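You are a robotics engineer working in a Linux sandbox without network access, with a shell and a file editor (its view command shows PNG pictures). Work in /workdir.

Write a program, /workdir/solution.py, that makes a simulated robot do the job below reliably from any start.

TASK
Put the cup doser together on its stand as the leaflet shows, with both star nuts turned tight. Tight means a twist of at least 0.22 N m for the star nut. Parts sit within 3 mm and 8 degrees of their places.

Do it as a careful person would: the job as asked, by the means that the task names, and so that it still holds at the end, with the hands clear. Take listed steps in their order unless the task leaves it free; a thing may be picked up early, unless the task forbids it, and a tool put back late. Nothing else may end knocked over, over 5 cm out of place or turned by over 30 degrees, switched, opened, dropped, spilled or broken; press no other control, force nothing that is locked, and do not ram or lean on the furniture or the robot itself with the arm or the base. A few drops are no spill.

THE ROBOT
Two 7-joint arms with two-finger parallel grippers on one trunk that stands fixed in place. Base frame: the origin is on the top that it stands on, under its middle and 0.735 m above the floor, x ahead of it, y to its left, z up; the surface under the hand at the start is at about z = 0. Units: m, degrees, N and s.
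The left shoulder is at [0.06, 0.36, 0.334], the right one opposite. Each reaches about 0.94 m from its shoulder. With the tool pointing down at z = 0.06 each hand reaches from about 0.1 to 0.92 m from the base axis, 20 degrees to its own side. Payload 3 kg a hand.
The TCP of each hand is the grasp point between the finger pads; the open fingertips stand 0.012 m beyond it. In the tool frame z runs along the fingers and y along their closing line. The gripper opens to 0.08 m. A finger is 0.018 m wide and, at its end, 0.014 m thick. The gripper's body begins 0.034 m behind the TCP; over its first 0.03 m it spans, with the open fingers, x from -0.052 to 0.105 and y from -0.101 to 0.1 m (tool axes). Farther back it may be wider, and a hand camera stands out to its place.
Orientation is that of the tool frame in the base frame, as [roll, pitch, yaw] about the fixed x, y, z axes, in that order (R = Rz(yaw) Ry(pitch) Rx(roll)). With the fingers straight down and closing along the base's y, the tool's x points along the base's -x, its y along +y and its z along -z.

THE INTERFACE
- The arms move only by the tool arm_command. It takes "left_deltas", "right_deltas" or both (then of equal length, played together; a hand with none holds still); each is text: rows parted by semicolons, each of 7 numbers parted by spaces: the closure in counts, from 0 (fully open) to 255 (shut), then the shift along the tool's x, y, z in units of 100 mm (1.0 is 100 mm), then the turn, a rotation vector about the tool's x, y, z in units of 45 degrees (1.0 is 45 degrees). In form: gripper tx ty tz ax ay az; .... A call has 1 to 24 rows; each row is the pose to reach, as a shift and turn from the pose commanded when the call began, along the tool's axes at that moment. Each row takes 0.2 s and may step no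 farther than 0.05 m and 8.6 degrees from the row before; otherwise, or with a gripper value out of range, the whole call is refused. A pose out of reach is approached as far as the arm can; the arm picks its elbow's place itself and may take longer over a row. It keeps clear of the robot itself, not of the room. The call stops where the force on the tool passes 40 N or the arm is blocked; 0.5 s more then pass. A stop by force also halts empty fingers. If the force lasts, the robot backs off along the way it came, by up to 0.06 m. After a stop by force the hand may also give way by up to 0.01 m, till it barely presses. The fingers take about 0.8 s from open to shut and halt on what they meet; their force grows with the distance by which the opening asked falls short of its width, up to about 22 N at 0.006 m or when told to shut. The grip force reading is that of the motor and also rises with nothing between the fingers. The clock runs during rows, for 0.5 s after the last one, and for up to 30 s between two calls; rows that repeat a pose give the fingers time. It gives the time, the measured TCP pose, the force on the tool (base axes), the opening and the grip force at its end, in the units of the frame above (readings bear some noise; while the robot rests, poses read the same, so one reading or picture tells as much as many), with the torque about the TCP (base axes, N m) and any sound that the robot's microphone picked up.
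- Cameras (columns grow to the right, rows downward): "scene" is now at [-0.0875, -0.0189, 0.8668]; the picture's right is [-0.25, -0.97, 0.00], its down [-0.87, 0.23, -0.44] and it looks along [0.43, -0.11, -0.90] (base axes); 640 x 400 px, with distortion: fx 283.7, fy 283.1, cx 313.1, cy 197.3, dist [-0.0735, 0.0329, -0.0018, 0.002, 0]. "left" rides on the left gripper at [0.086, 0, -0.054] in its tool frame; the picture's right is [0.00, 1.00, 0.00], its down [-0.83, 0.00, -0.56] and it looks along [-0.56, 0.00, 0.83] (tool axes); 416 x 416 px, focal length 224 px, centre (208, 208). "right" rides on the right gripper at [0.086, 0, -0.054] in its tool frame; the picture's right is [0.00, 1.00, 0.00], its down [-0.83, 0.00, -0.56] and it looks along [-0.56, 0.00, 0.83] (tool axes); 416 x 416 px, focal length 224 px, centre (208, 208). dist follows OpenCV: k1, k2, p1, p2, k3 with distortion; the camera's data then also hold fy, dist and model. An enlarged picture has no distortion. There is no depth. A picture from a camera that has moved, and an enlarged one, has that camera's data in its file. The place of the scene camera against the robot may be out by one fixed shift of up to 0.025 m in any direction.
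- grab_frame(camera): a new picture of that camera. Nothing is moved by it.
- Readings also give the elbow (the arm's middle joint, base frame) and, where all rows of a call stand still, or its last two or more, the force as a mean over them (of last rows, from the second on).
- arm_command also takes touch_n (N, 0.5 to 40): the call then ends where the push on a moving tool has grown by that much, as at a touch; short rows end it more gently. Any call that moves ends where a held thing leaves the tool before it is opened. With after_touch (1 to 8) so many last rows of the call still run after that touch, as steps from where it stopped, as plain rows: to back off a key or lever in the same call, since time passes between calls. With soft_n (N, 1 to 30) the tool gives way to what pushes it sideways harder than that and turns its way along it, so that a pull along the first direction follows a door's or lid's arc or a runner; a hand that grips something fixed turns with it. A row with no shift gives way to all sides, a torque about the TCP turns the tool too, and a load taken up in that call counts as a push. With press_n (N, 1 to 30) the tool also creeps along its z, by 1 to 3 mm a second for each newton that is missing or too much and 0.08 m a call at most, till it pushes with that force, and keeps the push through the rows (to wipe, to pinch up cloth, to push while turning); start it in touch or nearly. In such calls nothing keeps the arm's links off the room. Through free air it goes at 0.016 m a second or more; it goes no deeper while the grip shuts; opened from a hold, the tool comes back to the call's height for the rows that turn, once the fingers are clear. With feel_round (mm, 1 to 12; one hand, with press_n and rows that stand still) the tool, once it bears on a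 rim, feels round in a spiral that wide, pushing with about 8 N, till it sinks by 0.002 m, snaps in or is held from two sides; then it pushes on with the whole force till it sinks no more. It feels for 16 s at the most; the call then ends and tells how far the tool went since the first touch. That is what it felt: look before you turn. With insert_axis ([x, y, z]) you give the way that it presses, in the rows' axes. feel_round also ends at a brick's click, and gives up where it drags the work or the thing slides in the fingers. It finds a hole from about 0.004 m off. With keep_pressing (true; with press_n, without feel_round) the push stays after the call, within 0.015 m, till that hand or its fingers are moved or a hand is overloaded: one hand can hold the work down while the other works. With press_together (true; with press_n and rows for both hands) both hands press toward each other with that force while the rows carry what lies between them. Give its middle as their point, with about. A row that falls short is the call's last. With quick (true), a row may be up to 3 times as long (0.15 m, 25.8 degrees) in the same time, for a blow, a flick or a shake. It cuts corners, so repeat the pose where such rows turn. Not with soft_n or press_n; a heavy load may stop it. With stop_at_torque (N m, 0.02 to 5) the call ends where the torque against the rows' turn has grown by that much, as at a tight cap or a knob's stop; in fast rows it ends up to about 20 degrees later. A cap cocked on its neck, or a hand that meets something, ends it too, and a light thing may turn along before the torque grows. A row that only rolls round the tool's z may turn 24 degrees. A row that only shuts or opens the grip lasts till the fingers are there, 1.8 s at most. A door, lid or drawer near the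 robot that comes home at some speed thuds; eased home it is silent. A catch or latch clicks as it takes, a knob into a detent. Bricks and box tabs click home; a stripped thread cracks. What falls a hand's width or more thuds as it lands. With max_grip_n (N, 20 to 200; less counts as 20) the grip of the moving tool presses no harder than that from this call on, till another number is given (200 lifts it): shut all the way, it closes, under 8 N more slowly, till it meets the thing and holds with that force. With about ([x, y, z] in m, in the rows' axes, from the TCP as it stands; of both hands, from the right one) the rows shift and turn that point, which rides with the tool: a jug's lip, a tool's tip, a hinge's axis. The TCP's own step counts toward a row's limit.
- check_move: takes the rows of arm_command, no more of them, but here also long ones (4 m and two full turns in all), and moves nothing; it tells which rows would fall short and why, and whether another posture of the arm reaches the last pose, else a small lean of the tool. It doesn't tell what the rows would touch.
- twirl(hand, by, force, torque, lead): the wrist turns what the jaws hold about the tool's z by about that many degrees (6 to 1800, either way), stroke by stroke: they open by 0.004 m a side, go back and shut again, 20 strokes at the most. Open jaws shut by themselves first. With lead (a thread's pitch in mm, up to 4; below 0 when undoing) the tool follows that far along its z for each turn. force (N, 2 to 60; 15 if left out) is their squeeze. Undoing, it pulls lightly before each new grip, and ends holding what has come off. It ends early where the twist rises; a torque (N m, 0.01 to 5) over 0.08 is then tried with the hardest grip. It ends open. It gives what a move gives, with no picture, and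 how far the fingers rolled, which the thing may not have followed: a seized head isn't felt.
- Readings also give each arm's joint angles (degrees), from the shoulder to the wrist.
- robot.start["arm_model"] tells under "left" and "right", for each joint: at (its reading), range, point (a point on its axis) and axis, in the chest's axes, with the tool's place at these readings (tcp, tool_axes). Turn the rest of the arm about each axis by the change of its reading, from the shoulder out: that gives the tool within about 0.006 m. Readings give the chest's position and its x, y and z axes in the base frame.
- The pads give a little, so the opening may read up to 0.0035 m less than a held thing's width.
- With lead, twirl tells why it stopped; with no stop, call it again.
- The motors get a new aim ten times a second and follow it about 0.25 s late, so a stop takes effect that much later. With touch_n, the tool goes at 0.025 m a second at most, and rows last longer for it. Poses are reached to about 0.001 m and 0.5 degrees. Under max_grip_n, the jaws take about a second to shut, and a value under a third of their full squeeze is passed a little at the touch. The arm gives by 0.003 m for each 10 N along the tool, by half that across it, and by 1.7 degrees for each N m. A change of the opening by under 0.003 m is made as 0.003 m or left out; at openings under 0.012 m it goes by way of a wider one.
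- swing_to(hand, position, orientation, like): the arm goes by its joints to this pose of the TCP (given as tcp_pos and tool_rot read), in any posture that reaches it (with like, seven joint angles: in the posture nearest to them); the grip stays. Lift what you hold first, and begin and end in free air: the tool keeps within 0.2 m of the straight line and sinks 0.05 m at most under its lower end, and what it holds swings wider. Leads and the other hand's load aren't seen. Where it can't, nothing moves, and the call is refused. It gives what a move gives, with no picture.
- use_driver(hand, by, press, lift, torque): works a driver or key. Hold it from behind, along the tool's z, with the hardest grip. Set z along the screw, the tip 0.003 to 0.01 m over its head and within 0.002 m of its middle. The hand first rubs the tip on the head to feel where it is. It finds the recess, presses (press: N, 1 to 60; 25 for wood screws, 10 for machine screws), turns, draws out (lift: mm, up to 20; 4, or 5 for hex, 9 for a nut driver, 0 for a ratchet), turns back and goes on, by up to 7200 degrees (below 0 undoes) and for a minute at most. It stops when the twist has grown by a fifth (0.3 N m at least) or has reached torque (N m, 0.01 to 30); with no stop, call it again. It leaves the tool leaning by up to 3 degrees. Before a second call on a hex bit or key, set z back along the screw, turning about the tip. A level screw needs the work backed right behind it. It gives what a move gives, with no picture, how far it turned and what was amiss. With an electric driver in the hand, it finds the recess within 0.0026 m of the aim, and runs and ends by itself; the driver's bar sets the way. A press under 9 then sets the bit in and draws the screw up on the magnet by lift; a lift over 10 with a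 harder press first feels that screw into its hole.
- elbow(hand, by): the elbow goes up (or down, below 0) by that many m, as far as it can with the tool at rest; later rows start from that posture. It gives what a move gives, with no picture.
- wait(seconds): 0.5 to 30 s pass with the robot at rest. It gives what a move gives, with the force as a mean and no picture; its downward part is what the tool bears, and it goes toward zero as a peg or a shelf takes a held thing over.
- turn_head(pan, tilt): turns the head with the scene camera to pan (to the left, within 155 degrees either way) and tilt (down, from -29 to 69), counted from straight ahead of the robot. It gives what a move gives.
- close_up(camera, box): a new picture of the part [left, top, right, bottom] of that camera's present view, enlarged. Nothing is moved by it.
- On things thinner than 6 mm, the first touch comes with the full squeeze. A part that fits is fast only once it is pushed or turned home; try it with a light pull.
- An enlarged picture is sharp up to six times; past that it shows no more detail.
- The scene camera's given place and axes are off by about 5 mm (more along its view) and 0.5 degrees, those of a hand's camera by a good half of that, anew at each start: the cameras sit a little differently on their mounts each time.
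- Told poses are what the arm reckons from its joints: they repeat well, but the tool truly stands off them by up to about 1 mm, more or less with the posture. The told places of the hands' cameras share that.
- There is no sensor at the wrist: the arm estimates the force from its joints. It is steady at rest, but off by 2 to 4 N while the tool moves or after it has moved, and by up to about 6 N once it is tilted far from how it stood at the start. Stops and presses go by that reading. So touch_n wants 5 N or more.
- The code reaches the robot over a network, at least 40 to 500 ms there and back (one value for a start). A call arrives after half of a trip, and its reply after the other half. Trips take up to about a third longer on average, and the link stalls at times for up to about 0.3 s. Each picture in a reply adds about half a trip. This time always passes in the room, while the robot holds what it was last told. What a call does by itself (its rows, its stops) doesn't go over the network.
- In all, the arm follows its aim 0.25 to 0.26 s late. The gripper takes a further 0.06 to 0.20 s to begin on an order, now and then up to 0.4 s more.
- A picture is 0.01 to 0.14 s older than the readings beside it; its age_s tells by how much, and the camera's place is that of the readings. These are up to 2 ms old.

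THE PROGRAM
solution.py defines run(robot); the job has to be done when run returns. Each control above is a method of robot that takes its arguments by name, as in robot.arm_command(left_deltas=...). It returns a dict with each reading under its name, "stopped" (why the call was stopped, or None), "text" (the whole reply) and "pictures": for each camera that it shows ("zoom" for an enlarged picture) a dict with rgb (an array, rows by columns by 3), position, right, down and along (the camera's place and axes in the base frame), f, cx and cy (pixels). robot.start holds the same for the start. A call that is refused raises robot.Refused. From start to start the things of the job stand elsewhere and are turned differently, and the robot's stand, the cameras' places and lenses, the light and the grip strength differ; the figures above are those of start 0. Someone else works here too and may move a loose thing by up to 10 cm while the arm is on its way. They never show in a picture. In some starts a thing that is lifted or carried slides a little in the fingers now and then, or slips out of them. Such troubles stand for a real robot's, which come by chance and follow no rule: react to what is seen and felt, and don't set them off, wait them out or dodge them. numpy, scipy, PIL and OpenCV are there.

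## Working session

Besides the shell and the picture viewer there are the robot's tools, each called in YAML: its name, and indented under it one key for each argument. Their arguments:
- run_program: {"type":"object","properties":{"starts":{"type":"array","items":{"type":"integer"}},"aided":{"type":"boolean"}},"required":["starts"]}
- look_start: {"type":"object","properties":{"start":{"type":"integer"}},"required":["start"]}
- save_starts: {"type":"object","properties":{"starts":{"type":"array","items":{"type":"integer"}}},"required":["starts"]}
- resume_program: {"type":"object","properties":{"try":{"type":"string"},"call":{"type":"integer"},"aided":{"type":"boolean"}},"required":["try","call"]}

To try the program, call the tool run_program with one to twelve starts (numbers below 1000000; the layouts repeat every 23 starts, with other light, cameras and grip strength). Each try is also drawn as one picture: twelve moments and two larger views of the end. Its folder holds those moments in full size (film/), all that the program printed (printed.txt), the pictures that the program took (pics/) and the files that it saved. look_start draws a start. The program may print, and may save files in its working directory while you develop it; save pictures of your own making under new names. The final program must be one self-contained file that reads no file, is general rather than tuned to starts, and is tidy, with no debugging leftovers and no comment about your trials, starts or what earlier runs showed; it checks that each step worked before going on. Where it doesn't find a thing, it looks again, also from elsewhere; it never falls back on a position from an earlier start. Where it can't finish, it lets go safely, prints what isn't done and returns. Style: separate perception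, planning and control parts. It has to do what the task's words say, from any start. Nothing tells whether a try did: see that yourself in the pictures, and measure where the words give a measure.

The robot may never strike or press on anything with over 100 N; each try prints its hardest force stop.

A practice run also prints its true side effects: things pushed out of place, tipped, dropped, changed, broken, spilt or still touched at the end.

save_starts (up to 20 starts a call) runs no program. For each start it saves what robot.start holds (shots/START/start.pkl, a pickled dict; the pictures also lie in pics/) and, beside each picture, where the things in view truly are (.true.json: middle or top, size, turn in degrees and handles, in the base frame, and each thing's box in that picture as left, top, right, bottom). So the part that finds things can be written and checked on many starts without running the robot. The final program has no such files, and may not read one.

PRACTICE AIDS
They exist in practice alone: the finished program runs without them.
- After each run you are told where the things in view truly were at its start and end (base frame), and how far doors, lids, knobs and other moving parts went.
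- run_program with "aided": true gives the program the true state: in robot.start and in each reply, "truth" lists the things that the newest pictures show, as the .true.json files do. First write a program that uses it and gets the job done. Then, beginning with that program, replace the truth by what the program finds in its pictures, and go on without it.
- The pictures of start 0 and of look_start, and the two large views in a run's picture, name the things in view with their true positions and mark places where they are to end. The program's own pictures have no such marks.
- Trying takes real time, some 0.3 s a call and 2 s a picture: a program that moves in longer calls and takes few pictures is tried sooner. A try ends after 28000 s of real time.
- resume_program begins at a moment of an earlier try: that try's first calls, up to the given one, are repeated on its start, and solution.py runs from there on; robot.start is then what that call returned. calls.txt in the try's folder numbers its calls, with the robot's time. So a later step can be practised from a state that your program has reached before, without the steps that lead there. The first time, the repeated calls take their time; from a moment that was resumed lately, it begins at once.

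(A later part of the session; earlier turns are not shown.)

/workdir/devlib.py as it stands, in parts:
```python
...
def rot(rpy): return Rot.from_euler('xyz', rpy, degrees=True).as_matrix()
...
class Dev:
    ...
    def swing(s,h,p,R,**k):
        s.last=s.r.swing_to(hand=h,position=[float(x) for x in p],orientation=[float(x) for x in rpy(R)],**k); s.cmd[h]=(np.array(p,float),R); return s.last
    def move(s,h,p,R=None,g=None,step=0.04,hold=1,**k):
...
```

View /workdir/v/a.png

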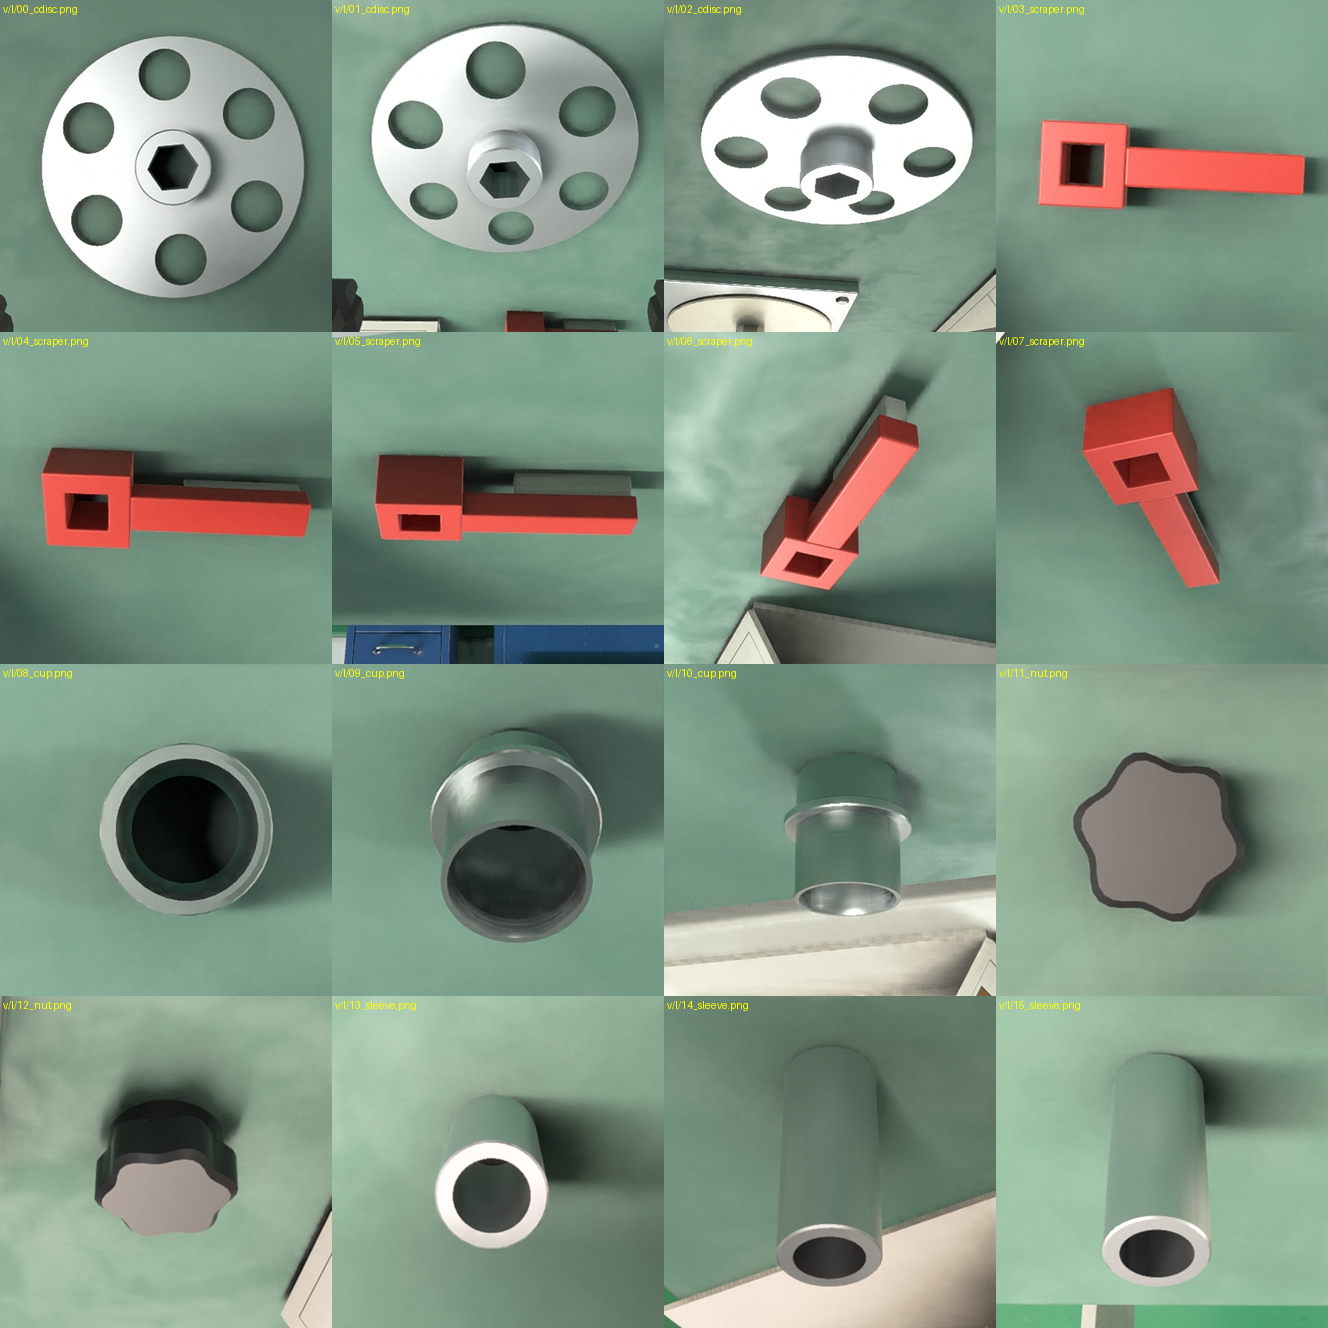

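View /workdir/v/b.png

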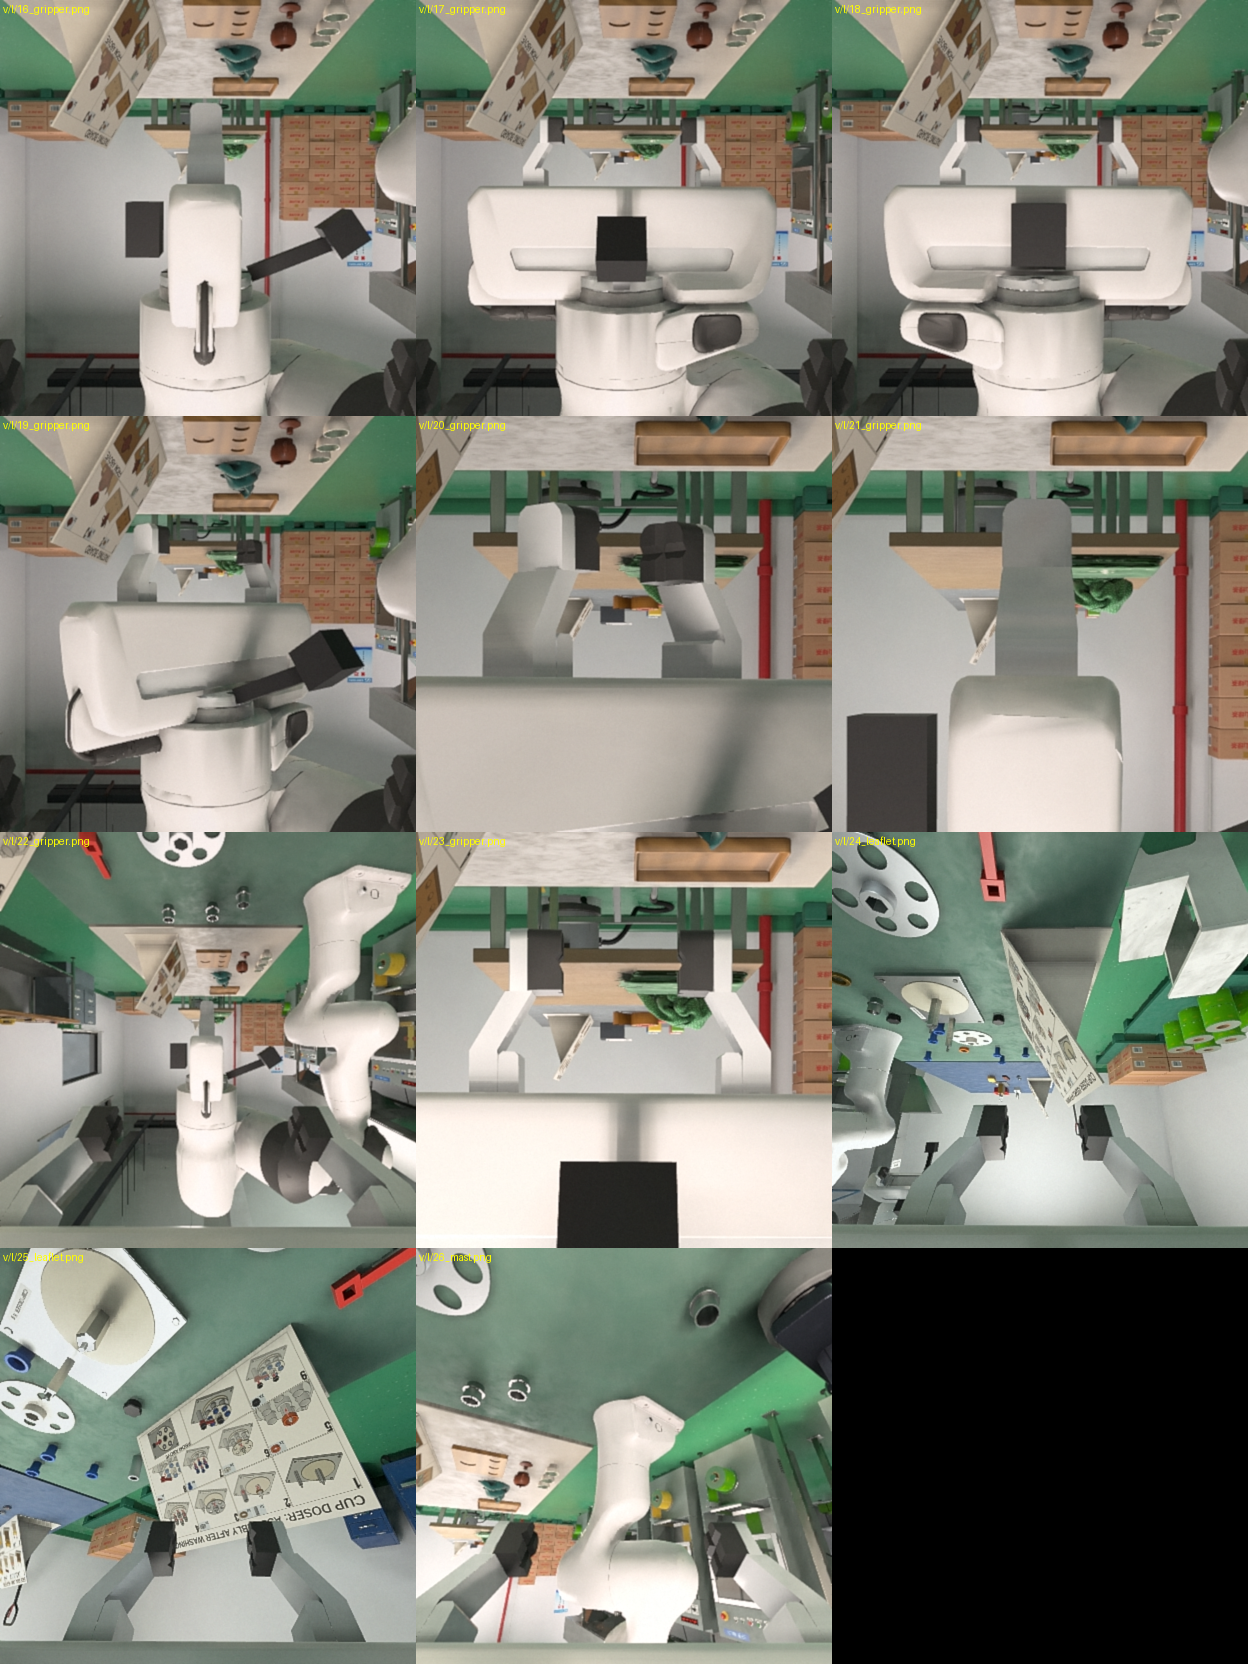

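```bash
cd /workdir; cat > meas.py <<'EOF'
import pickle,numpy as np,cv2
from devlib import rot
def proj(pic,P):
    v=np.asarray(P)-pic['position']; z=v@pic['along']
    return np.stack([pic['cx']+pic['f']*(v@pic['right'])/z, pic['cy']+pic['f']*(v@pic['down'])/z],-1)
def rect(pic,o,ex,ey,xr,yr,res,grid=0.01):
    xs=np.arange(xr[0],xr[1],res); ys=np.arange(yr[0],yr[1],res)
    P=np.array(o)+xs[None,:,None]*np.array(ex)+ys[:,None,None]*np.array(ey)
    uv=proj(pic,P).astype(np.float32)
    im=cv2.remap(pic['rgb'],uv[...,0],uv[...,1],cv2.INTER_CUBIC).copy()
    if grid:
        ov=im.copy()
        for x in np.arange(np.ceil(xr[0]/grid)*grid,xr[1],grid):
            i=int(round((x-xr[0])/res)); cv2.line(ov,(i,0),(i,im.shape[0]),(255,0,0),1); cv2.putText(im,'%d'%round(x*1000),(i+1,10),0,0.33,(0,0,255))
        for y in np.arange(np.ceil(yr[0]/grid)*grid,yr[1],grid):
            i=int(round((y-yr[0])/res)); cv2.line(ov,(0,i),(im.shape[1],i),(255,0,0),1); cv2.putText(im,'%d'%round(y*1000),(0,i-1),0,0.33,(0,0,255))
        im=(0.7*im+0.3*ov).astype(np.uint8)
    return im
def save(n,ims):
    h=max(i.shape[0] for i in ims)
    cv2.imwrite(n,np.hstack([np.pad(i,((0,h-i.shape[0]),(0,0),(0,0))) for i in ims])[...,::-1])
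EOF
python3 - <<'EOF'
from meas import *
L=pickle.load(open('runs/006_start8/log.pkl','rb'))
ims=[]
for i,ax,xr in ((16,0,(-0.07,0.12)),(17,1,(-0.12,0.12))):
    e=L[i]; p=np.array(e['state']['left_tcp_pos']); R=rot(e['state']['left_tool_rot'])
    ims.append(rect(e['pic'],p,R[:,ax],R[:,2],xr,(-0.17,0.025),0.0003))
save('v/a.png',ims)
ims=[]
for i,ax,xr,off in ((21,0,(-0.04,0.04),0.025),(23,1,(-0.06,0.06),0.009)):
    e=L[i]; p=np.array(e['state']['left_tcp_pos']); R=rot(e['state']['left_tool_rot']); print(e['state']['left_width'])
    ims.append(rect(e['pic'],p+[0,-off,0],R[:,ax],R[:,2],xr,(-0.05,0.02),0.00015,0.005))
save('v/b.png',ims)
EOF
```

```text
0.0335
0.0335
```

View /workdir/v/a.png

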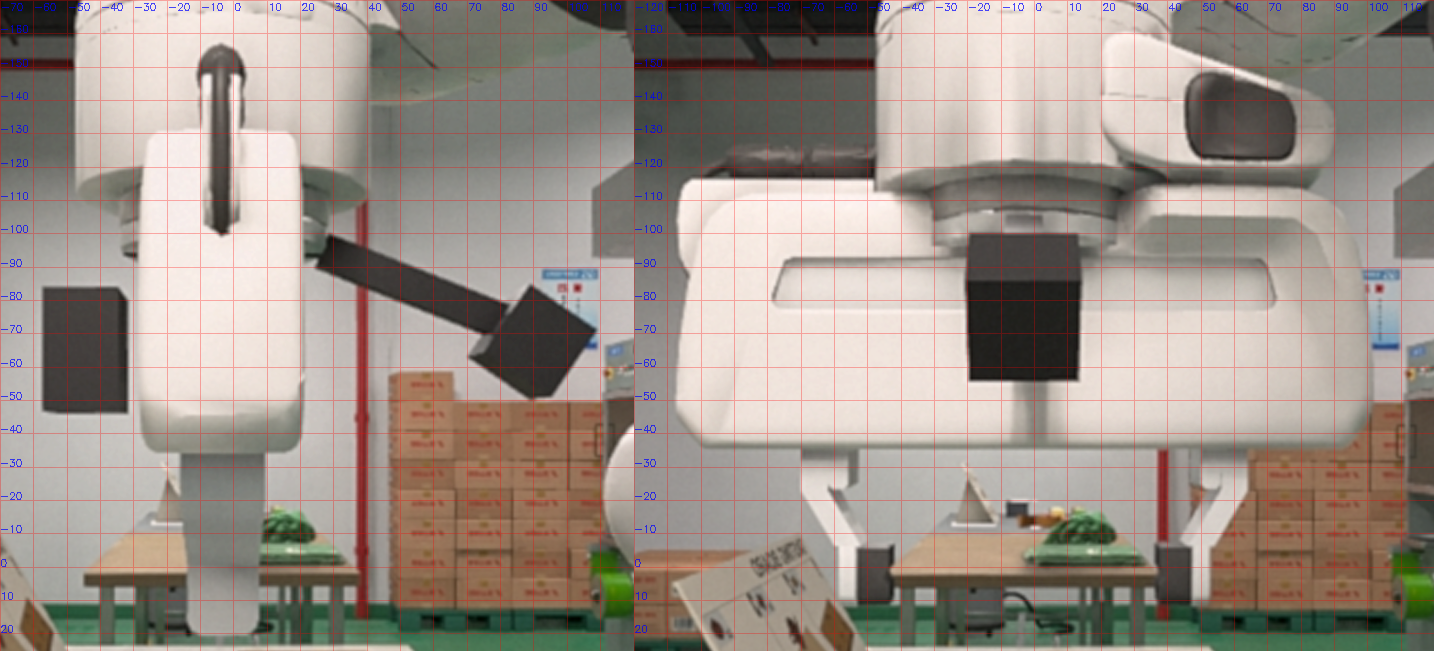

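View /workdir/v/b.png

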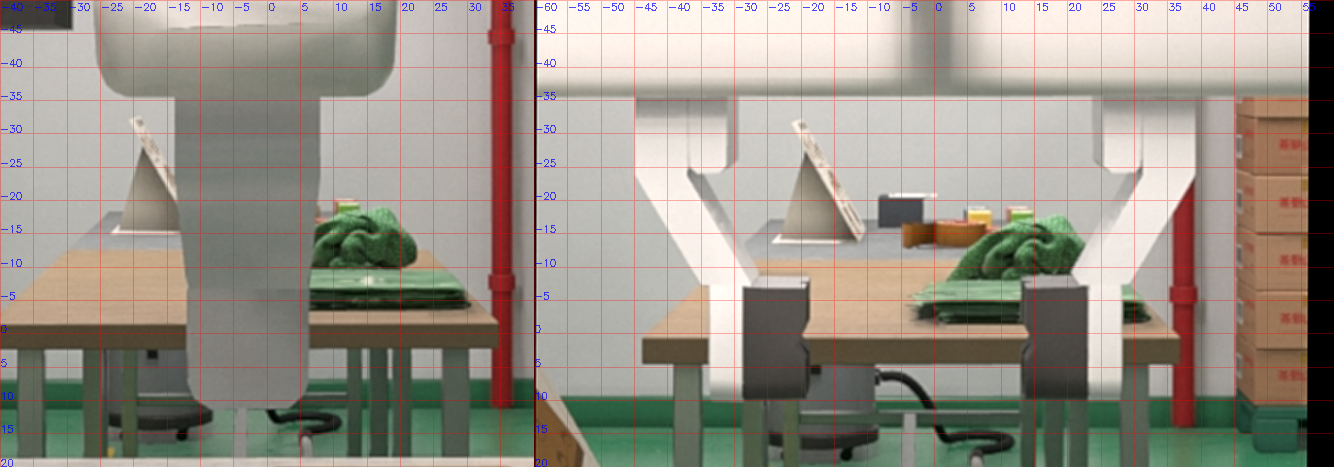

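```bash
cd /workdir; cat > fitdims.py <<'EOF'
import pickle,numpy as np,cv2
from scipy.spatial.transform import Rotation as Rot
from scipy.optimize import least_squares
from scipy.ndimage import map_coordinates, gaussian_filter
from meas import *
def circ(c,r,z,n=72,a0=0,a1=360):
    a=np.radians(np.linspace(a0,a1,n,endpoint=False)); return np.c_[c[0]+r*np.cos(a),c[1]+r*np.sin(a),np.full(n,z)], np.c_[-np.sin(a),np.cos(a),0*a]
def poly(c,af,k,yaw,z,n=8):
    P=[];T=[]
    for i in range(k):
        a=np.radians(yaw+360*i/k); u=np.array([np.cos(a),np.sin(a),0]); t=np.array([-u[1],u[0],0]); hl=af/2*np.tan(np.pi/k)
        for s in np.linspace(-.8,.8,n): P.append(np.r_[c[0],c[1],z]+u*af/2+t*hl*s); T.append(t)
    return np.array(P),np.array(T)
def corr(pic,x):
    B=np.c_[pic['right'],pic['down'],pic['along']]; B2=B@Rot.from_rotvec(x[3:],degrees=True).as_matrix()
    q=dict(pic); q['position']=pic['position']+B@x[:3]; q['right'],q['down'],q['along']=B2.T
    q['cx']=pic['cx']-0.5; q['cy']=pic['cy']-0.5
    return q
def search(img,uv,n,w):
    s=np.arange(-w-1,w+1.01,0.5); X=uv[:,None]+n[:,None]*s[None,:,None]
    pr=np.stack([map_coordinates(img[...,c],[X[...,1],X[...,0]],order=1,mode='nearest') for c in range(3)],-1)
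    g=np.linalg.norm(pr[:,2:]-pr[:,:-2],axis=-1); s=s[1:-1]
    sc=g*np.exp(-0.5*(s/w)**2); pk=np.zeros_like(g,bool); pk[:,1:-1]=(g[:,1:-1]>=g[:,:-2])&(g[:,1:-1]>g[:,2:])
    i=np.clip(np.argmax(sc*pk,1),1,len(s)-2); k=np.arange(len(uv)); a,b,c=g[k,i-1],g[k,i],g[k,i+1]
    d=s[i]+0.25*(a-c)/np.minimum(a-2*b+c,-1e-6)
    ok=pk[k,i]&(b>4)&(uv>3).all(1)&(uv<412).all(1)
    return d,ok*np.minimum(b,20)/20
def run(views,par,free,ws,prior={}):
    """views: (pic,hand,fn(par,campos)->list of curves)"""
    imgs=[gaussian_filter(v[0]['rgb'].astype(float),(0.8,0.8,0)) for v in views]
    def geo(par,v,pos=None):
        pic=corr(v[0],np.array([par[v[1]+k] for k in 'xyzabc'])*[1e-3,1e-3,1e-3,1,1,1])
        C=v[2](par,v[0]['position']*1000); P=np.concatenate([c[0] for c in C])/1000;T=np.concatenate([c[1] for c in C])
        uv=proj(pic,P); t=proj(pic,P+T*1e-4)-uv; t/=np.linalg.norm(t,axis=1)[:,None]; return uv,np.c_[t[:,1],-t[:,0]]
    for w in ws:
        M=[]
        for v,img in zip(views,imgs):
            uv,n=geo(par,v); d,wt=search(img,uv,n,w); M.append((uv+n*d[:,None],n,wt))
        def res(x):
            p=dict(par); p.update(zip(free,x))
            return np.concatenate([((geo(p,v)[0]-m[0])*m[1]).sum(1)*m[2] for v,m in zip(views,M)]+[[(p[k]-m)/s for k,(m,s) in prior.items()]])
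        r=least_squares(res,[par[k] for k in free],loss='cauchy',f_scale=max(0.4,w/6),diff_step=None,max_nfev=12)
        par.update(zip(free,r.x))
    ims=[]
    for v in views:
        im=cv2.resize(v[0]['rgb'],None,fx=1.5,fy=1.5,interpolation=cv2.INTER_CUBIC)
        for u in geo(par,v)[0]: cv2.circle(im,(int((u[0]+.5)*1.5*8-4),int((u[1]+.5)*1.5*8-4)),6,(255,0,255),-1,cv2.LINE_AA,3)
        ims.append(im)
    print('med res',np.median(np.abs(r.fun[r.fun!=0])))
    return par,ims
def grid(n,ims,cols=3,sc=1):
    ims=[np.pad(i,((0,624-i.shape[0]),(0,624-i.shape[1]),(0,0))) for i in ims]
    while len(ims)%cols: ims.append(ims[0]*0)
    G=np.vstack([np.hstack(ims[i:i+cols]) for i in range(0,len(ims),cols)])
    cv2.imwrite(n,cv2.resize(G,None,fx=sc,fy=sc,interpolation=cv2.INTER_AREA)[...,::-1])
A=pickle.load(open('runs/005_start8/log.pkl','rb')); B=pickle.load(open('runs/006_start8/log.pkl','rb'))
def disc(n):
    def f(p,c):
        o=(p[n+'x'],p[n+'y']); C=[circ(o,p[n+'R'],p[n+'t'],60),poly(o,p[n+'af'],6,p[n+'yaw'],p[n+'h'],6),circ(o,p[n+'hub'],p[n+'h'],30)]
        for i in range(6):
            a=np.radians(p[n+'yaw']+60*i); C.append(circ((o[0]+p[n+'pc']*np.cos(a),o[1]+p[n+'pc']*np.sin(a)),p[n+'hr'],p[n+'t'],24))
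        return C
    return f
if __name__=='__main__':
    par={h+k:0. for h in ('left','right') for k in 'xyzabc'}
    par.update(Lx=393,Ly=-390,LR=78,Lt=4,Laf=25,Lyaw=-87,Lh=26,Lhub=20,Lpc=55,Lhr=12.3, Cx=427,Cy=187,CR=78,Ct=4,Caf=25,Cyaw=-55,Ch=26,Chub=20,Cpc=55,Chr=15.3)
    ims=[]
    for n,h,V in (('L','right',A[21:24]),('C','left',B[0:3])):
        views=[(e['pic'],h,disc(n)) for e in V]
        cam=[h+k for k in 'xyzabc']; pr={h+k:(0,3 if k in 'xyz' else .3) for k in 'xyzabc'}
        par,_=run(views,par,cam,[12,8,5],pr)
        par,im=run(views,par,cam+[n+k for k in ('x','y','af','yaw','h','hub','pc','hr')],[4,3,2,2],pr); ims+=im
    print({k:round(float(v),2) for k,v in par.items()}); grid('v/a.png',ims,3,0.8); pickle.dump(par,open('par.pkl','wb'))
EOF
python3 fitdims.py
```

```text
med res 0.9218088608401
med res 0.18061906757712184
med res 0.7961744373701041
med res 0.4630501272059653
{'leftx': -0.84, 'lefty': -5.91, 'leftz': -1.51, 'lefta': -0.79, 'leftb': -0.68, 'leftc': 0.31, 'rightx': 2.68, 'righty': -4.61, 'rightz': -0.6, 'righta': -0.19, 'rightb': 0.31, 'rightc': -0.34, 'Lx': 392.26, 'Ly': -388.14, 'LR': 78.0, 'Lt': 4.0, 'Laf': 24.24, 'Lyaw': -86.24, 'Lh': 24.1, 'Lhub': 20.07, 'Lpc': 55.09, 'Lhr': 12.27, 'Cx': 425.68, 'Cy': 186.64, 'CR': 78.0, 'Ct': 4.0, 'Caf': 24.29, 'Cyaw': -55.55, 'Ch': 24.07, 'Chub': 20.54, 'Cpc': 55.31, 'Chr': 15.34}
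```

View /workdir/v/a.png

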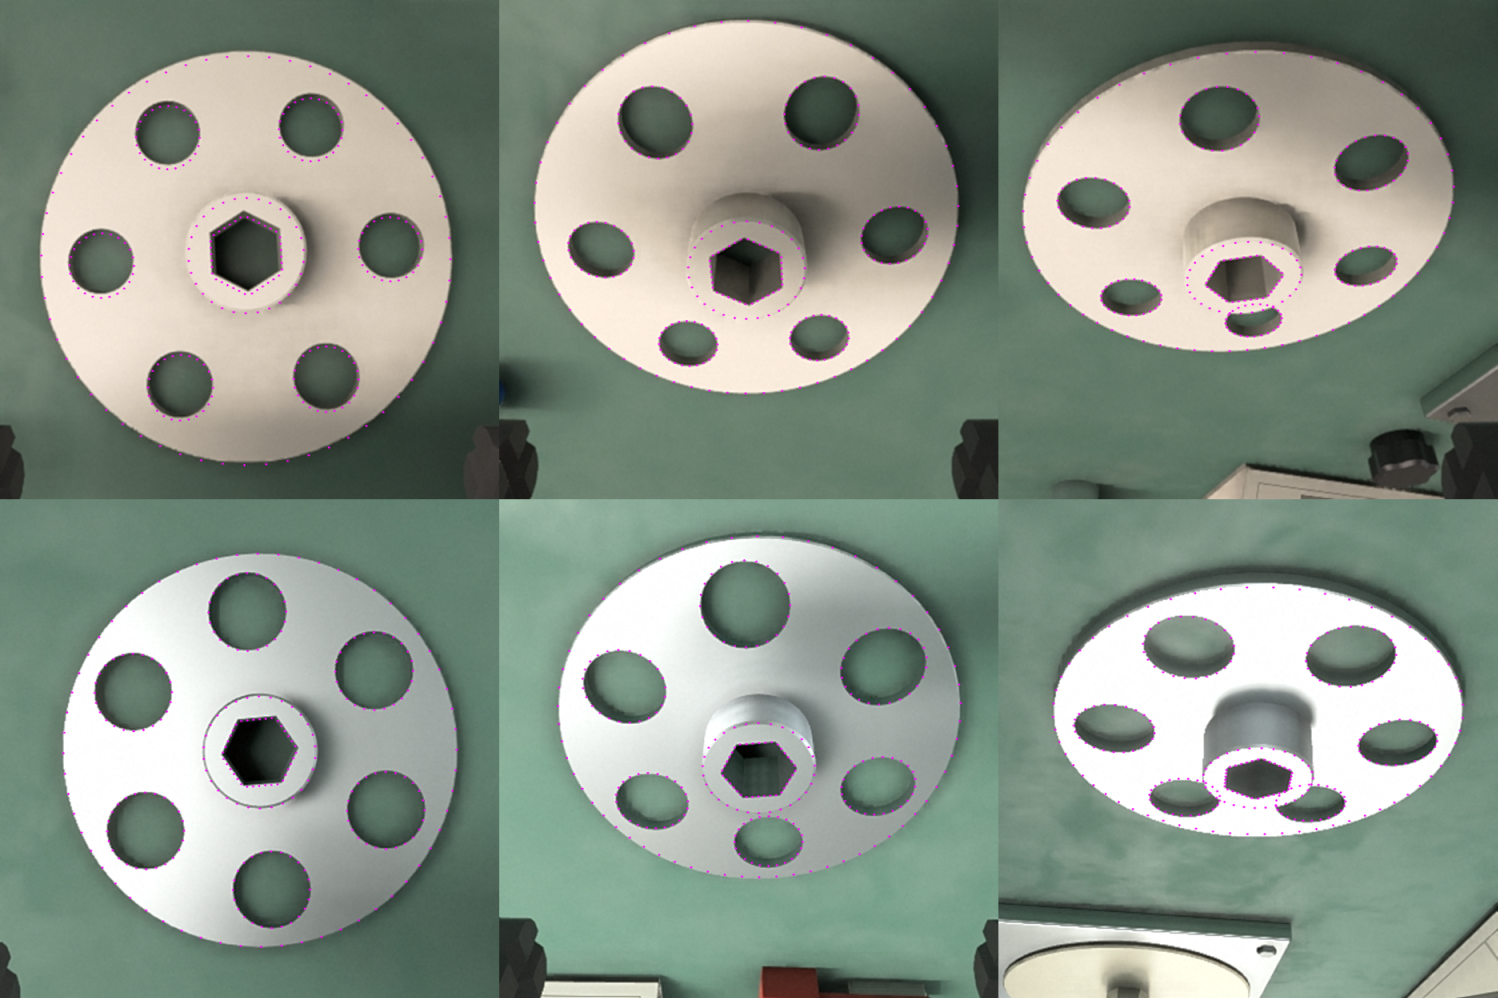

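```bash
cd /workdir; cat > fd2.py <<'EOF'
from fitdims import *
def pv(name,V,fn,par,free,ws0=(14,10,6,4),ws=(3,2,2),sig=(3,.3),init=None):
    views=[(e['pic'],f'{name}{i}',fn) for i,e in enumerate(V)]
    cam=[v[1]+k for v in views for k in 'xyzabc']; pr={}
    for v in views:
        for j,k in enumerate('xyzabc'):
            m=0 if init is None else init[j]
            par[v[1]+k]=m; pr[v[1]+k]=(m,sig[0] if k in 'xyz' else sig[1])
    par,_=run(views,par,cam,ws0,pr)
    par,im=run(views,par,cam+free,ws,pr)
    for v in views: print('  ',[round(float(par[v[1]+k]),2) for k in 'xyzabc'])
    print(name,{k:round(float(par[k]),2) for k in free})
    return im
if __name__=='__main__':
    par=dict(Lx=393,Ly=-390,LR=78,Lt=6,Laf=25,Lyaw=-87,Lh=26,Lhub=20.5,Lpc=55,Lhr=12.3, Cx=427,Cy=187,CR=78,Ct=6,Caf=25,Cyaw=-55,Ch=26,Chub=20.5,Cpc=55,Chr=15.3)
    ims=pv('L',A[21:24],disc('L'),par,['L'+k for k in ('af','t','hub','R','hr')])
    ims+=pv('C',B[0:3],disc('C'),par,['C'+k for k in ('af','t','hub','R','hr')])
    grid('v/a.png',ims,3,0.8)
EOF
python3 fd2.py; python3 - <<'EOF'
from meas import *
A=pickle.load(open('runs/005_start8/log.pkl','rb'))
save('v/b.png',[rect(A[0]['pic'],[0.38,-0.12,0.012],[0,1,0],[1,0,0],(-0.17,0.12),(-0.12,0.12),0.0004),rect(A[1]['pic'],[0.38,-0.12,0.09],[0,1,0],[1,0,0],(-0.0,0.06),(-0.03,0.03),0.0001,0.005)])
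EOF
```

```text
med res 0.26790022466326696
med res 0.11065488416460209
   [1.32, -1.58, -0.86, 0.03, 0.2, 0.28]
   [2.41, -3.25, -1.41, -0.26, -0.14, 0.26]
   [3.05, -3.26, -1.76, -0.18, -0.22, 0.21]
L {'Laf': 24.19, 'Lt': 5.97, 'Lhub': 20.75, 'LR': 77.82, 'Lhr': 12.25}
med res 0.346058073394376
med res 0.1382238310829047
   [-1.93, -0.63, -1.86, -0.01, -0.38, -0.15]
   [-2.09, -1.37, -2.22, -0.14, -0.27, -0.14]
   [-2.29, 0.01, -2.08, 0.04, -0.15, -0.05]
C {'Caf': 24.21, 'Ct': 6.01, 'Chub': 20.02, 'CR': 77.6, 'Chr': 15.26}
```

View /workdir/v/b.png

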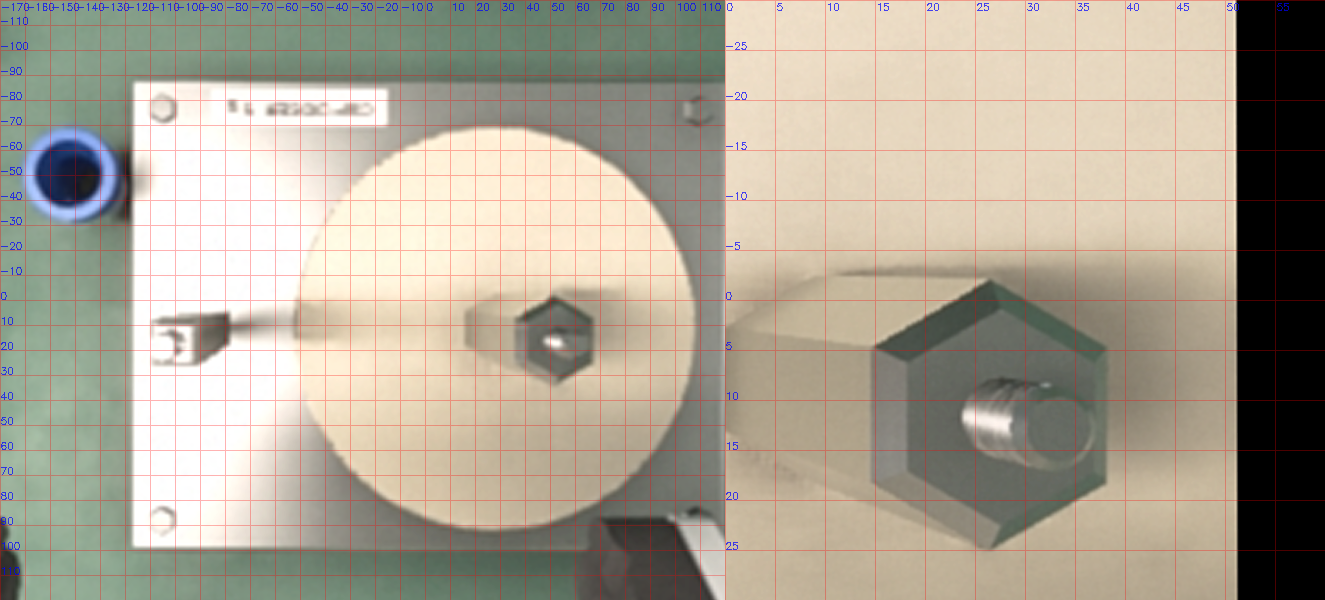

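```bash
cd /workdir; cat > fd3.py <<'EOF'
from fd2 import *
def line(a,b,n=10):
    a=np.array(a,float);b=np.array(b,float); s=np.linspace(.05,.95,n)[:,None]; return a+(b-a)*s, np.tile((b-a)/np.linalg.norm(b-a),(n,1))
def sil(o,r,z0,z1,c,n=8):
    d=np.array(c[:2])-o; D=np.linalg.norm(d); b=np.arctan2(d[1],d[0]); e=np.arccos(min(1,r/D))
    return [line([o[0]+r*np.cos(b+s*e),o[1]+r*np.sin(b+s*e),z0],[o[0]+r*np.cos(b+s*e),o[1]+r*np.sin(b+s*e),z1],n) for s in (1,-1)]
def near(o,r,z,c,n=24,half=80):
    b=np.degrees(np.arctan2(c[1]-o[1],c[0]-o[0])); return circ(o,r,z,n,b-half,b+half)
def stand(p,c):
    o=np.array([p['x'],p['y']]); a=np.radians(p['yaw']); u=np.array([np.cos(a),np.sin(a)]); v=np.array([-u[1],u[0]]); q=o+u*p['d']
    K=[np.r_[o+u*i+v*j,p['pt']] for i,j in ((p['u0'],-p['w']),(p['u1'],-p['w']),(p['u1'],p['w']),(p['u0'],p['w']))]
    C=[line(K[i],K[(i+1)%4],20) for i in range(4)]+[circ(o,p['padr'],p['padz'],60)]
    C+=[poly(o,p['af'],6,p['yaw'],p['z1'],4),poly(o,p['af2'],6,p['yaw'],p['z2'],4),circ(o,p['sr'],p['z3'],12),poly(o,p['af'],6,p['yaw'],p['padz'],3)]
    C+=[poly(q,p['sq'],4,p['yaw'],p['y1'],4),poly(q,p['sq2'],4,p['yaw'],p['y2'],4),circ(q,p['sr'],p['y3'],12),poly(q,p['sq'],4,p['yaw'],p['pt'],3)]
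    return C
if __name__=='__main__':
    par=dict(x=388,y=-95,yaw=-90,d=115,u0=-95,u1=145,w=92.5,pt=12,padr=80,padz=16,af=23.5,af2=19,z1=86,z2=89,z3=104,sr=3.2,sq=14,sq2=10,y1=97,y2=100,y3=116)
    par.update({'r'+k:v for k,v in zip('xyzabc',[2.4,-3,-1.4,-.15,-.1,.25])})
    # triangulate stud tops from hand-picked pixels
    def tri(obs):
        M=np.zeros((3,3));b=np.zeros(3)
        for i,u,v in obs:
            pic=corr(A[i]['pic'],np.array([2.4e-3,-3e-3,-1.4e-3,-.15,-.1,.25])); d=pic['along']+pic['right']*(u-pic['cx'])/pic['f']+pic['down']*(v-pic['cy'])/pic['f']; d/=np.linalg.norm(d)
            P=np.eye(3)-np.outer(d,d); M+=P; b+=P@pic['position']
        return (np.linalg.solve(M,b)*1000).round(1)
    print('stud',tri([(1,762-416,268),(4,748-416,775-416),(7,725-416,1206-832)]))
    print('hex low corner',tri([(1,690-416,236),(4,683-416,708-416),(7,670-416,1134-832)]),'top',tri([(1,704-416,242),(4,699-416,720-416),(7,685-416,1147-832)]))
    print('hex base',tri([(1,633-416,229),(4,634-416,571-416),(7,638-416,951-832)]))
    print('poststud',tri([(2,1097-832,271),(5,1107-832,811-416)]))
    print('post low',tri([(2,1084-832,237),(5,1091-832,737-416),(8,1100-832,1174-832)]),tri([(2,1141-832,237),(5,1146-832,737-416),(8,1150-832,1174-832)]))
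    print('post base',tri([(2,1177-832,229),(5,1177-832,564-416),(8,1175-832,939-832)]))
    print('plate',tri([(0,155,144),(3,136,521-416),(6,132,938-832)]),tri([(0,334,144),(3,386,521-416),(6,396,938-832)]))
EOF
python3 fd3.py
```

```text
stud [389.8 -90.3 106.6]
hex low corner [ 383.  -103.    88.5] top [384.3 -99.6  91.8]
hex base [ 383.  -102.1   17.6]
poststud [ 389.  -202.1  118.6]
post low [ 382.1 -208.3  100.5] [ 382.1 -194.6  100.5]
post base [ 382.7 -194.7   12.4]
plate [ 291.1 -233.     9.8] [292.3   6.4   9.9]
```

```bash
cd /workdir; cat > fd4.py <<'EOF'
from fd3 import *
par=dict(x=389.5,y=-90.5,yaw=-90,d=111,u0=-97,u1=143,w=93,pt=12,padr=80,padz=16,af=23.2,af2=18.5,z1=88,z2=91,z3=106,sr=3.2,sq=13.6,sq2=10,y1=100,y2=103,y3=118)
views=[(e['pic'],f'v{i//3}',stand) for i,e in enumerate(A[:21])]
pr={}
for j in range(7):
    for k,m in zip('xyzabc',[2.4,-3,-1.4,-.15,-.1,.25]): par[f'v{j}{k}']=m; pr[f'v{j}{k}']=(m,1 if k in 'xyz' else .2)
cam=list(pr); geo=[k for k in par if k not in cam]
par,_=run(views,par,['x','y','yaw','u0','u1','w','padr'],[8,5],pr)
par,_=run(views,par,cam+['x','y','yaw','u0','u1','w','padr','d'],[8,5],pr)
par,ims=run(views,par,cam+[k for k in geo if k!='pt'],[4,3,2],pr)
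print({k:round(float(par[k]),2) for k in geo})
for j in range(7): print([round(float(par[f'v{j}{k}']),2) for k in 'xyzabc'])
grid('v/a.png',ims[3:9],3,0.8)
EOF
time python3 fd4.py
```

```text
med res 1.0296951001074668
med res 0.444953020023138
med res 0.24706452754175834
{'x': 391.22, 'y': -90.13, 'yaw': -90.42, 'd': 111.93, 'u0': -94.69, 'u1': 144.07, 'w': 98.79, 'pt': 12.0, 'padr': 79.8, 'padz': 15.75, 'af': 23.93, 'af2': 18.87, 'z1': 87.56, 'z2': 91.14, 'z3': 107.04, 'sr': 3.03, 'sq': 13.96, 'sq2': 9.98, 'y1': 100.15, 'y2': 102.74, 'y3': 118.62}
[1.71, -1.07, -1.34, -0.03, 0.11, 0.27]
[2.37, -1.9, -1.57, -0.12, -0.14, 0.24]
[2.46, -1.41, -1.28, -0.03, -0.2, 0.11]
[2.43, -1.73, -1.1, -0.09, -0.13, 0.21]
[2.48, -1.48, -0.0, -0.18, -0.15, 0.15]
[2.14, -2.21, -1.91, -0.11, -0.25, 0.19]
[1.81, -1.99, -1.46, -0.1, -0.24, 0.1]
real	1m8.812s
user	1m15.095s
sys	0m0.248s
```

View /workdir/v/a.png

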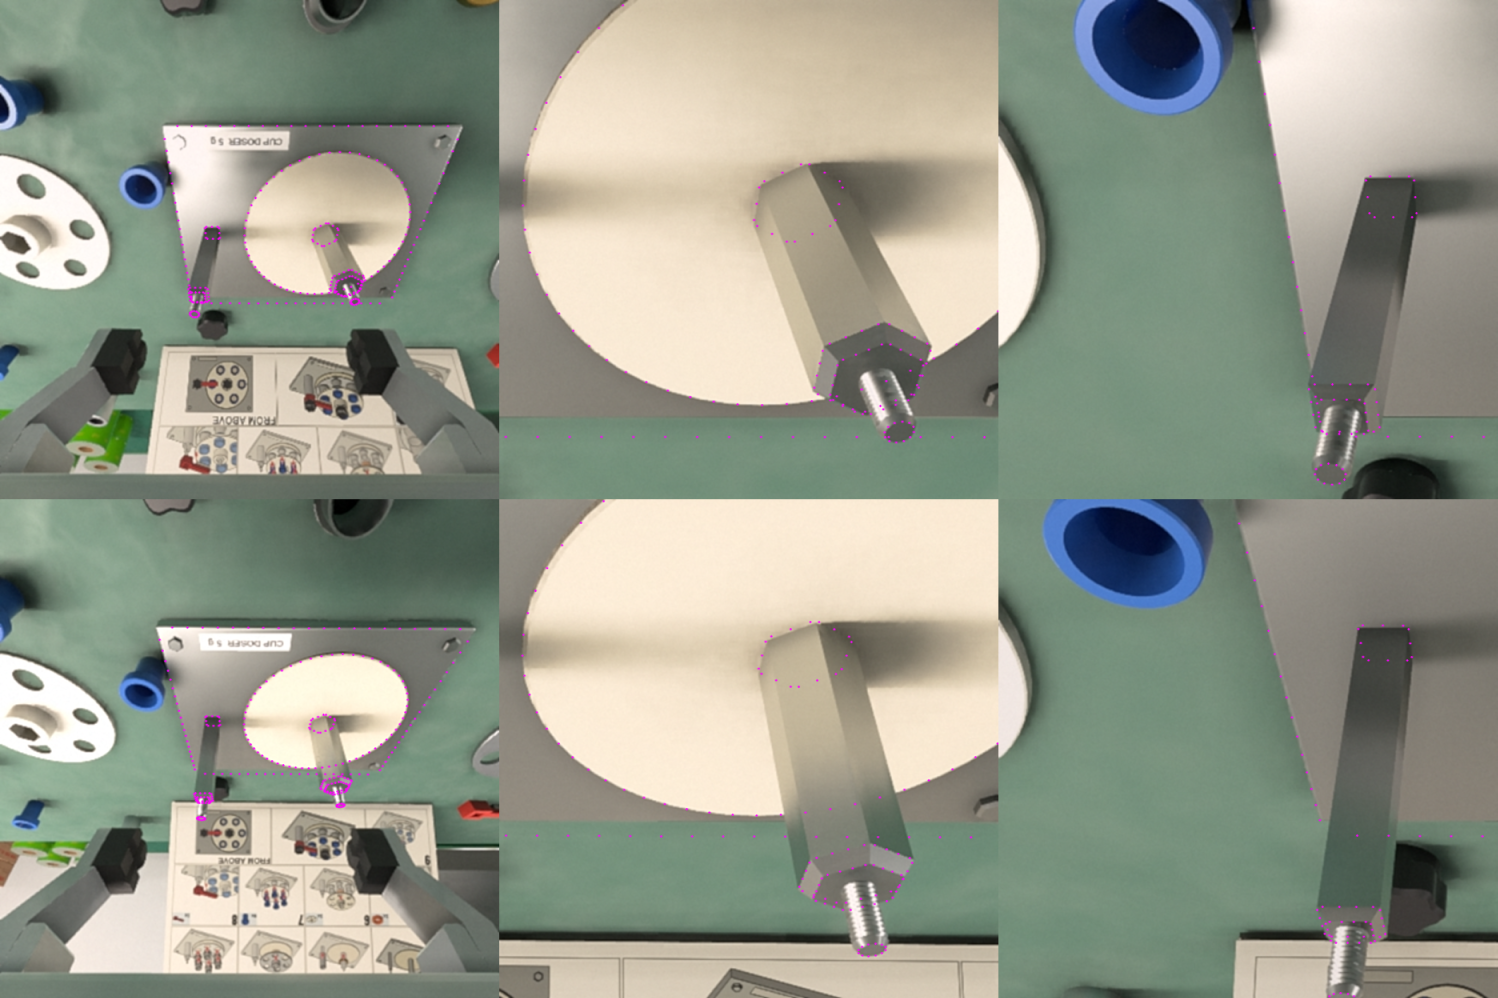

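```bash
cd /workdir; cat > fd5.py <<'EOF'
from fd3 import *
R0=[2.4,-1.8,-1.4,-.1,-.15,.2]; L0=[-2.1,-.6,-2,-.04,-.25,-.1]
ims=[]
def ring(p,c):
    o=np.array([p['x'],p['y']]); return [circ(o,p['ri'],p['h'],40),circ(o,p['ro'],p['h'],40),near(o,p['rb'],0,c,20,50)]
def liner(p,c):
    o=np.array([p['x'],p['y']]); C=[circ(o,p['ri'],p['h'],40),circ(o,p['ro'],p['h'],40)]
    if np.hypot(*(c[:2]-o))>60: C+=[near(o,p['rb'],0,c,20,70),near(o,p['rc'],p['zc'],c,20,70)]+sil(o,p['rb'],1,15,c)+sil(o,p['rc'],p['zc'],39,c)
    return C
def cup(p,c):
    o=np.array([p['x'],p['y']]); C=[circ(o,p['ri'],p['h'],40),circ(o,p['ro'],p['h'],40)]
    if np.hypot(*(c[:2]-o))>60: C+=[near(o,p['rb'],0,c,20,50),near(o,p['rc'],p['zc'],c,20,80),near(o,p['rc2'],p['zc2'],c,20,100),near(o,p['rb'],p['zc2'],c,20,80)]+sil(o,p['rb'],19,37,c)
    return C
def sleeve(p,c):
    o=np.array([p['x'],p['y']]); C=[circ(o,p['ri'],p['h'],40),circ(o,p['ro'],p['h'],40)]
    C+=[near(o,p['rb'],0,c,20,50)]+sil(o,p['rb'],1,70,c)
    return C
W=(25,18,12,8,5)
def go(name,V,fn,par,free,init):
    ims.extend(pv(name,V,fn,par,free,ws0=W,ws=(5,3,2,2),sig=(1,.1),init=init))
go('ring',A[39:42],ring,dict(x=197,y=-15,ri=14.5,ro=21.5,rb=22,h=10),['ri','ro','rb'],R0)
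go('spacer',A[24:27],ring,dict(x=324,y=-519,ri=14.3,ro=20.5,rb=21,h=14),['ri','ro','rb'],R0)
go('liner',A[27:30],liner,dict(x=472.5,y=-634,ri=12,ro=15.5,rb=12,rc=16,zc=30,h=40),['ri','ro','rb','rc','zc'],R0)
go('cup',B[8:11],cup,dict(x=490,y=418,ri=13.5,ro=14.8,rb=15,rc=18.5,zc=15.5,rc2=18.2,zc2=17.5,h=38.5),['ri','ro','rb','rc','zc','rc2','zc2'],L0)
go('sleeve',B[13:16],sleeve,dict(x=656,y=-376,ri=10.3,ro=14.5,rb=15,h=71),['ri','ro','rb'],R0)
grid('v/a.png',ims[1:3]+ims[4:6]+ims[7:9]+ims[10:12]+ims[13:14],3,0.75)
pic=corr(B[3]['pic'],np.array(L0)*[1e-3,1e-3,1e-3,1,1,1]); a=np.radians(-93); u=np.array([np.cos(a),np.sin(a),0]); v=np.array([-u[1],u[0],0])
p5=corr(B[5]['pic'],np.array(L0)*[1e-3,1e-3,1e-3,1,1,1])
pn=corr(B[11]['pic'],np.array(R0)*[1e-3,1e-3,1e-3,1,1,1]);pn2=corr(B[12]['pic'],np.array(R0)*[1e-3,1e-3,1e-3,1,1,1])
i1=rect(pic,[.596,.235,.02],u,-v,(-.055,.055),(-.022,.022),0.0001,0.005); i2=rect(p5,np.array([.596,.235,0])-v*0.006,u,[0,0,1],(-.055,.055),(-.005,.03),0.0001,0.005)
save('v/b.png',[np.vstack([i1,i2]),rect(pn,[.528,-.212,.022],[1,0,0],[0,1,0],(-.025,.025),(-.025,.025),0.0001,0.005)])
EOF
time python3 fd5.py
```

```text
med res 0.3026551521512676
med res 0.20790919651598433
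   [2.23, -2.61, -1.47, -0.1, -0.14, 0.2]
   [1.96, -3.15, -2.48, -0.09, -0.15, 0.2]
   [0.55, -2.41, -2.35, -0.07, -0.16, 0.19]
ring {'ri': 14.51, 'ro': 21.47, 'rb': 21.74}
med res 0.602009540861074
med res 0.3612625657067603
   [-10.66, -13.98, -1.5, -3.27, 3.1, 0.2]
   [1.56, -6.29, -1.13, -1.05, -0.16, 0.2]
   [2.67, -3.41, -3.47, -0.12, -0.15, 0.19]
spacer {'ri': 14.53, 'ro': 20.99, 'rb': 20.57}
med res 0.7160860756866203
med res 0.14502659868881512
   [1.46, -3.58, -7.36, -0.1, -0.15, 0.2]
   [2.09, -2.53, -3.12, 0.15, -0.14, 0.21]
   [3.52, 0.64, -5.0, 0.71, -0.15, 0.01]
liner {'ri': 13.21, 'ro': 17.07, 'rb': 12.12, 'rc': 17.03, 'zc': 30.42}
med res 0.6227785585305521
med res 0.21770803914135134
   [-3.38, 0.17, -14.24, -0.05, -0.25, -0.1]
   [-2.13, 2.22, -5.93, 0.68, -0.25, -0.1]
   [-2.07, -1.4, -7.1, -0.05, -0.24, -0.09]
cup {'ri': 13.95, 'ro': 15.26, 'rb': 15.19, 'rc': 18.63, 'zc': 14.51, 'rc2': 18.45, 'zc2': 16.56}
med res 0.22601906268696956
med res 0.13214348279163093
   [2.18, -2.05, -0.1, -0.08, -0.04, 0.21]
   [3.03, -1.93, -1.56, -0.09, -0.15, 0.1]
   [2.67, -3.92, -0.82, -0.46, -0.15, 0.19]
sleeve {'ri': 10.23, 'ro': 14.4, 'rb': 14.96}
real	0m5.456s
user	0m6.931s
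sys	0m0.144s
```

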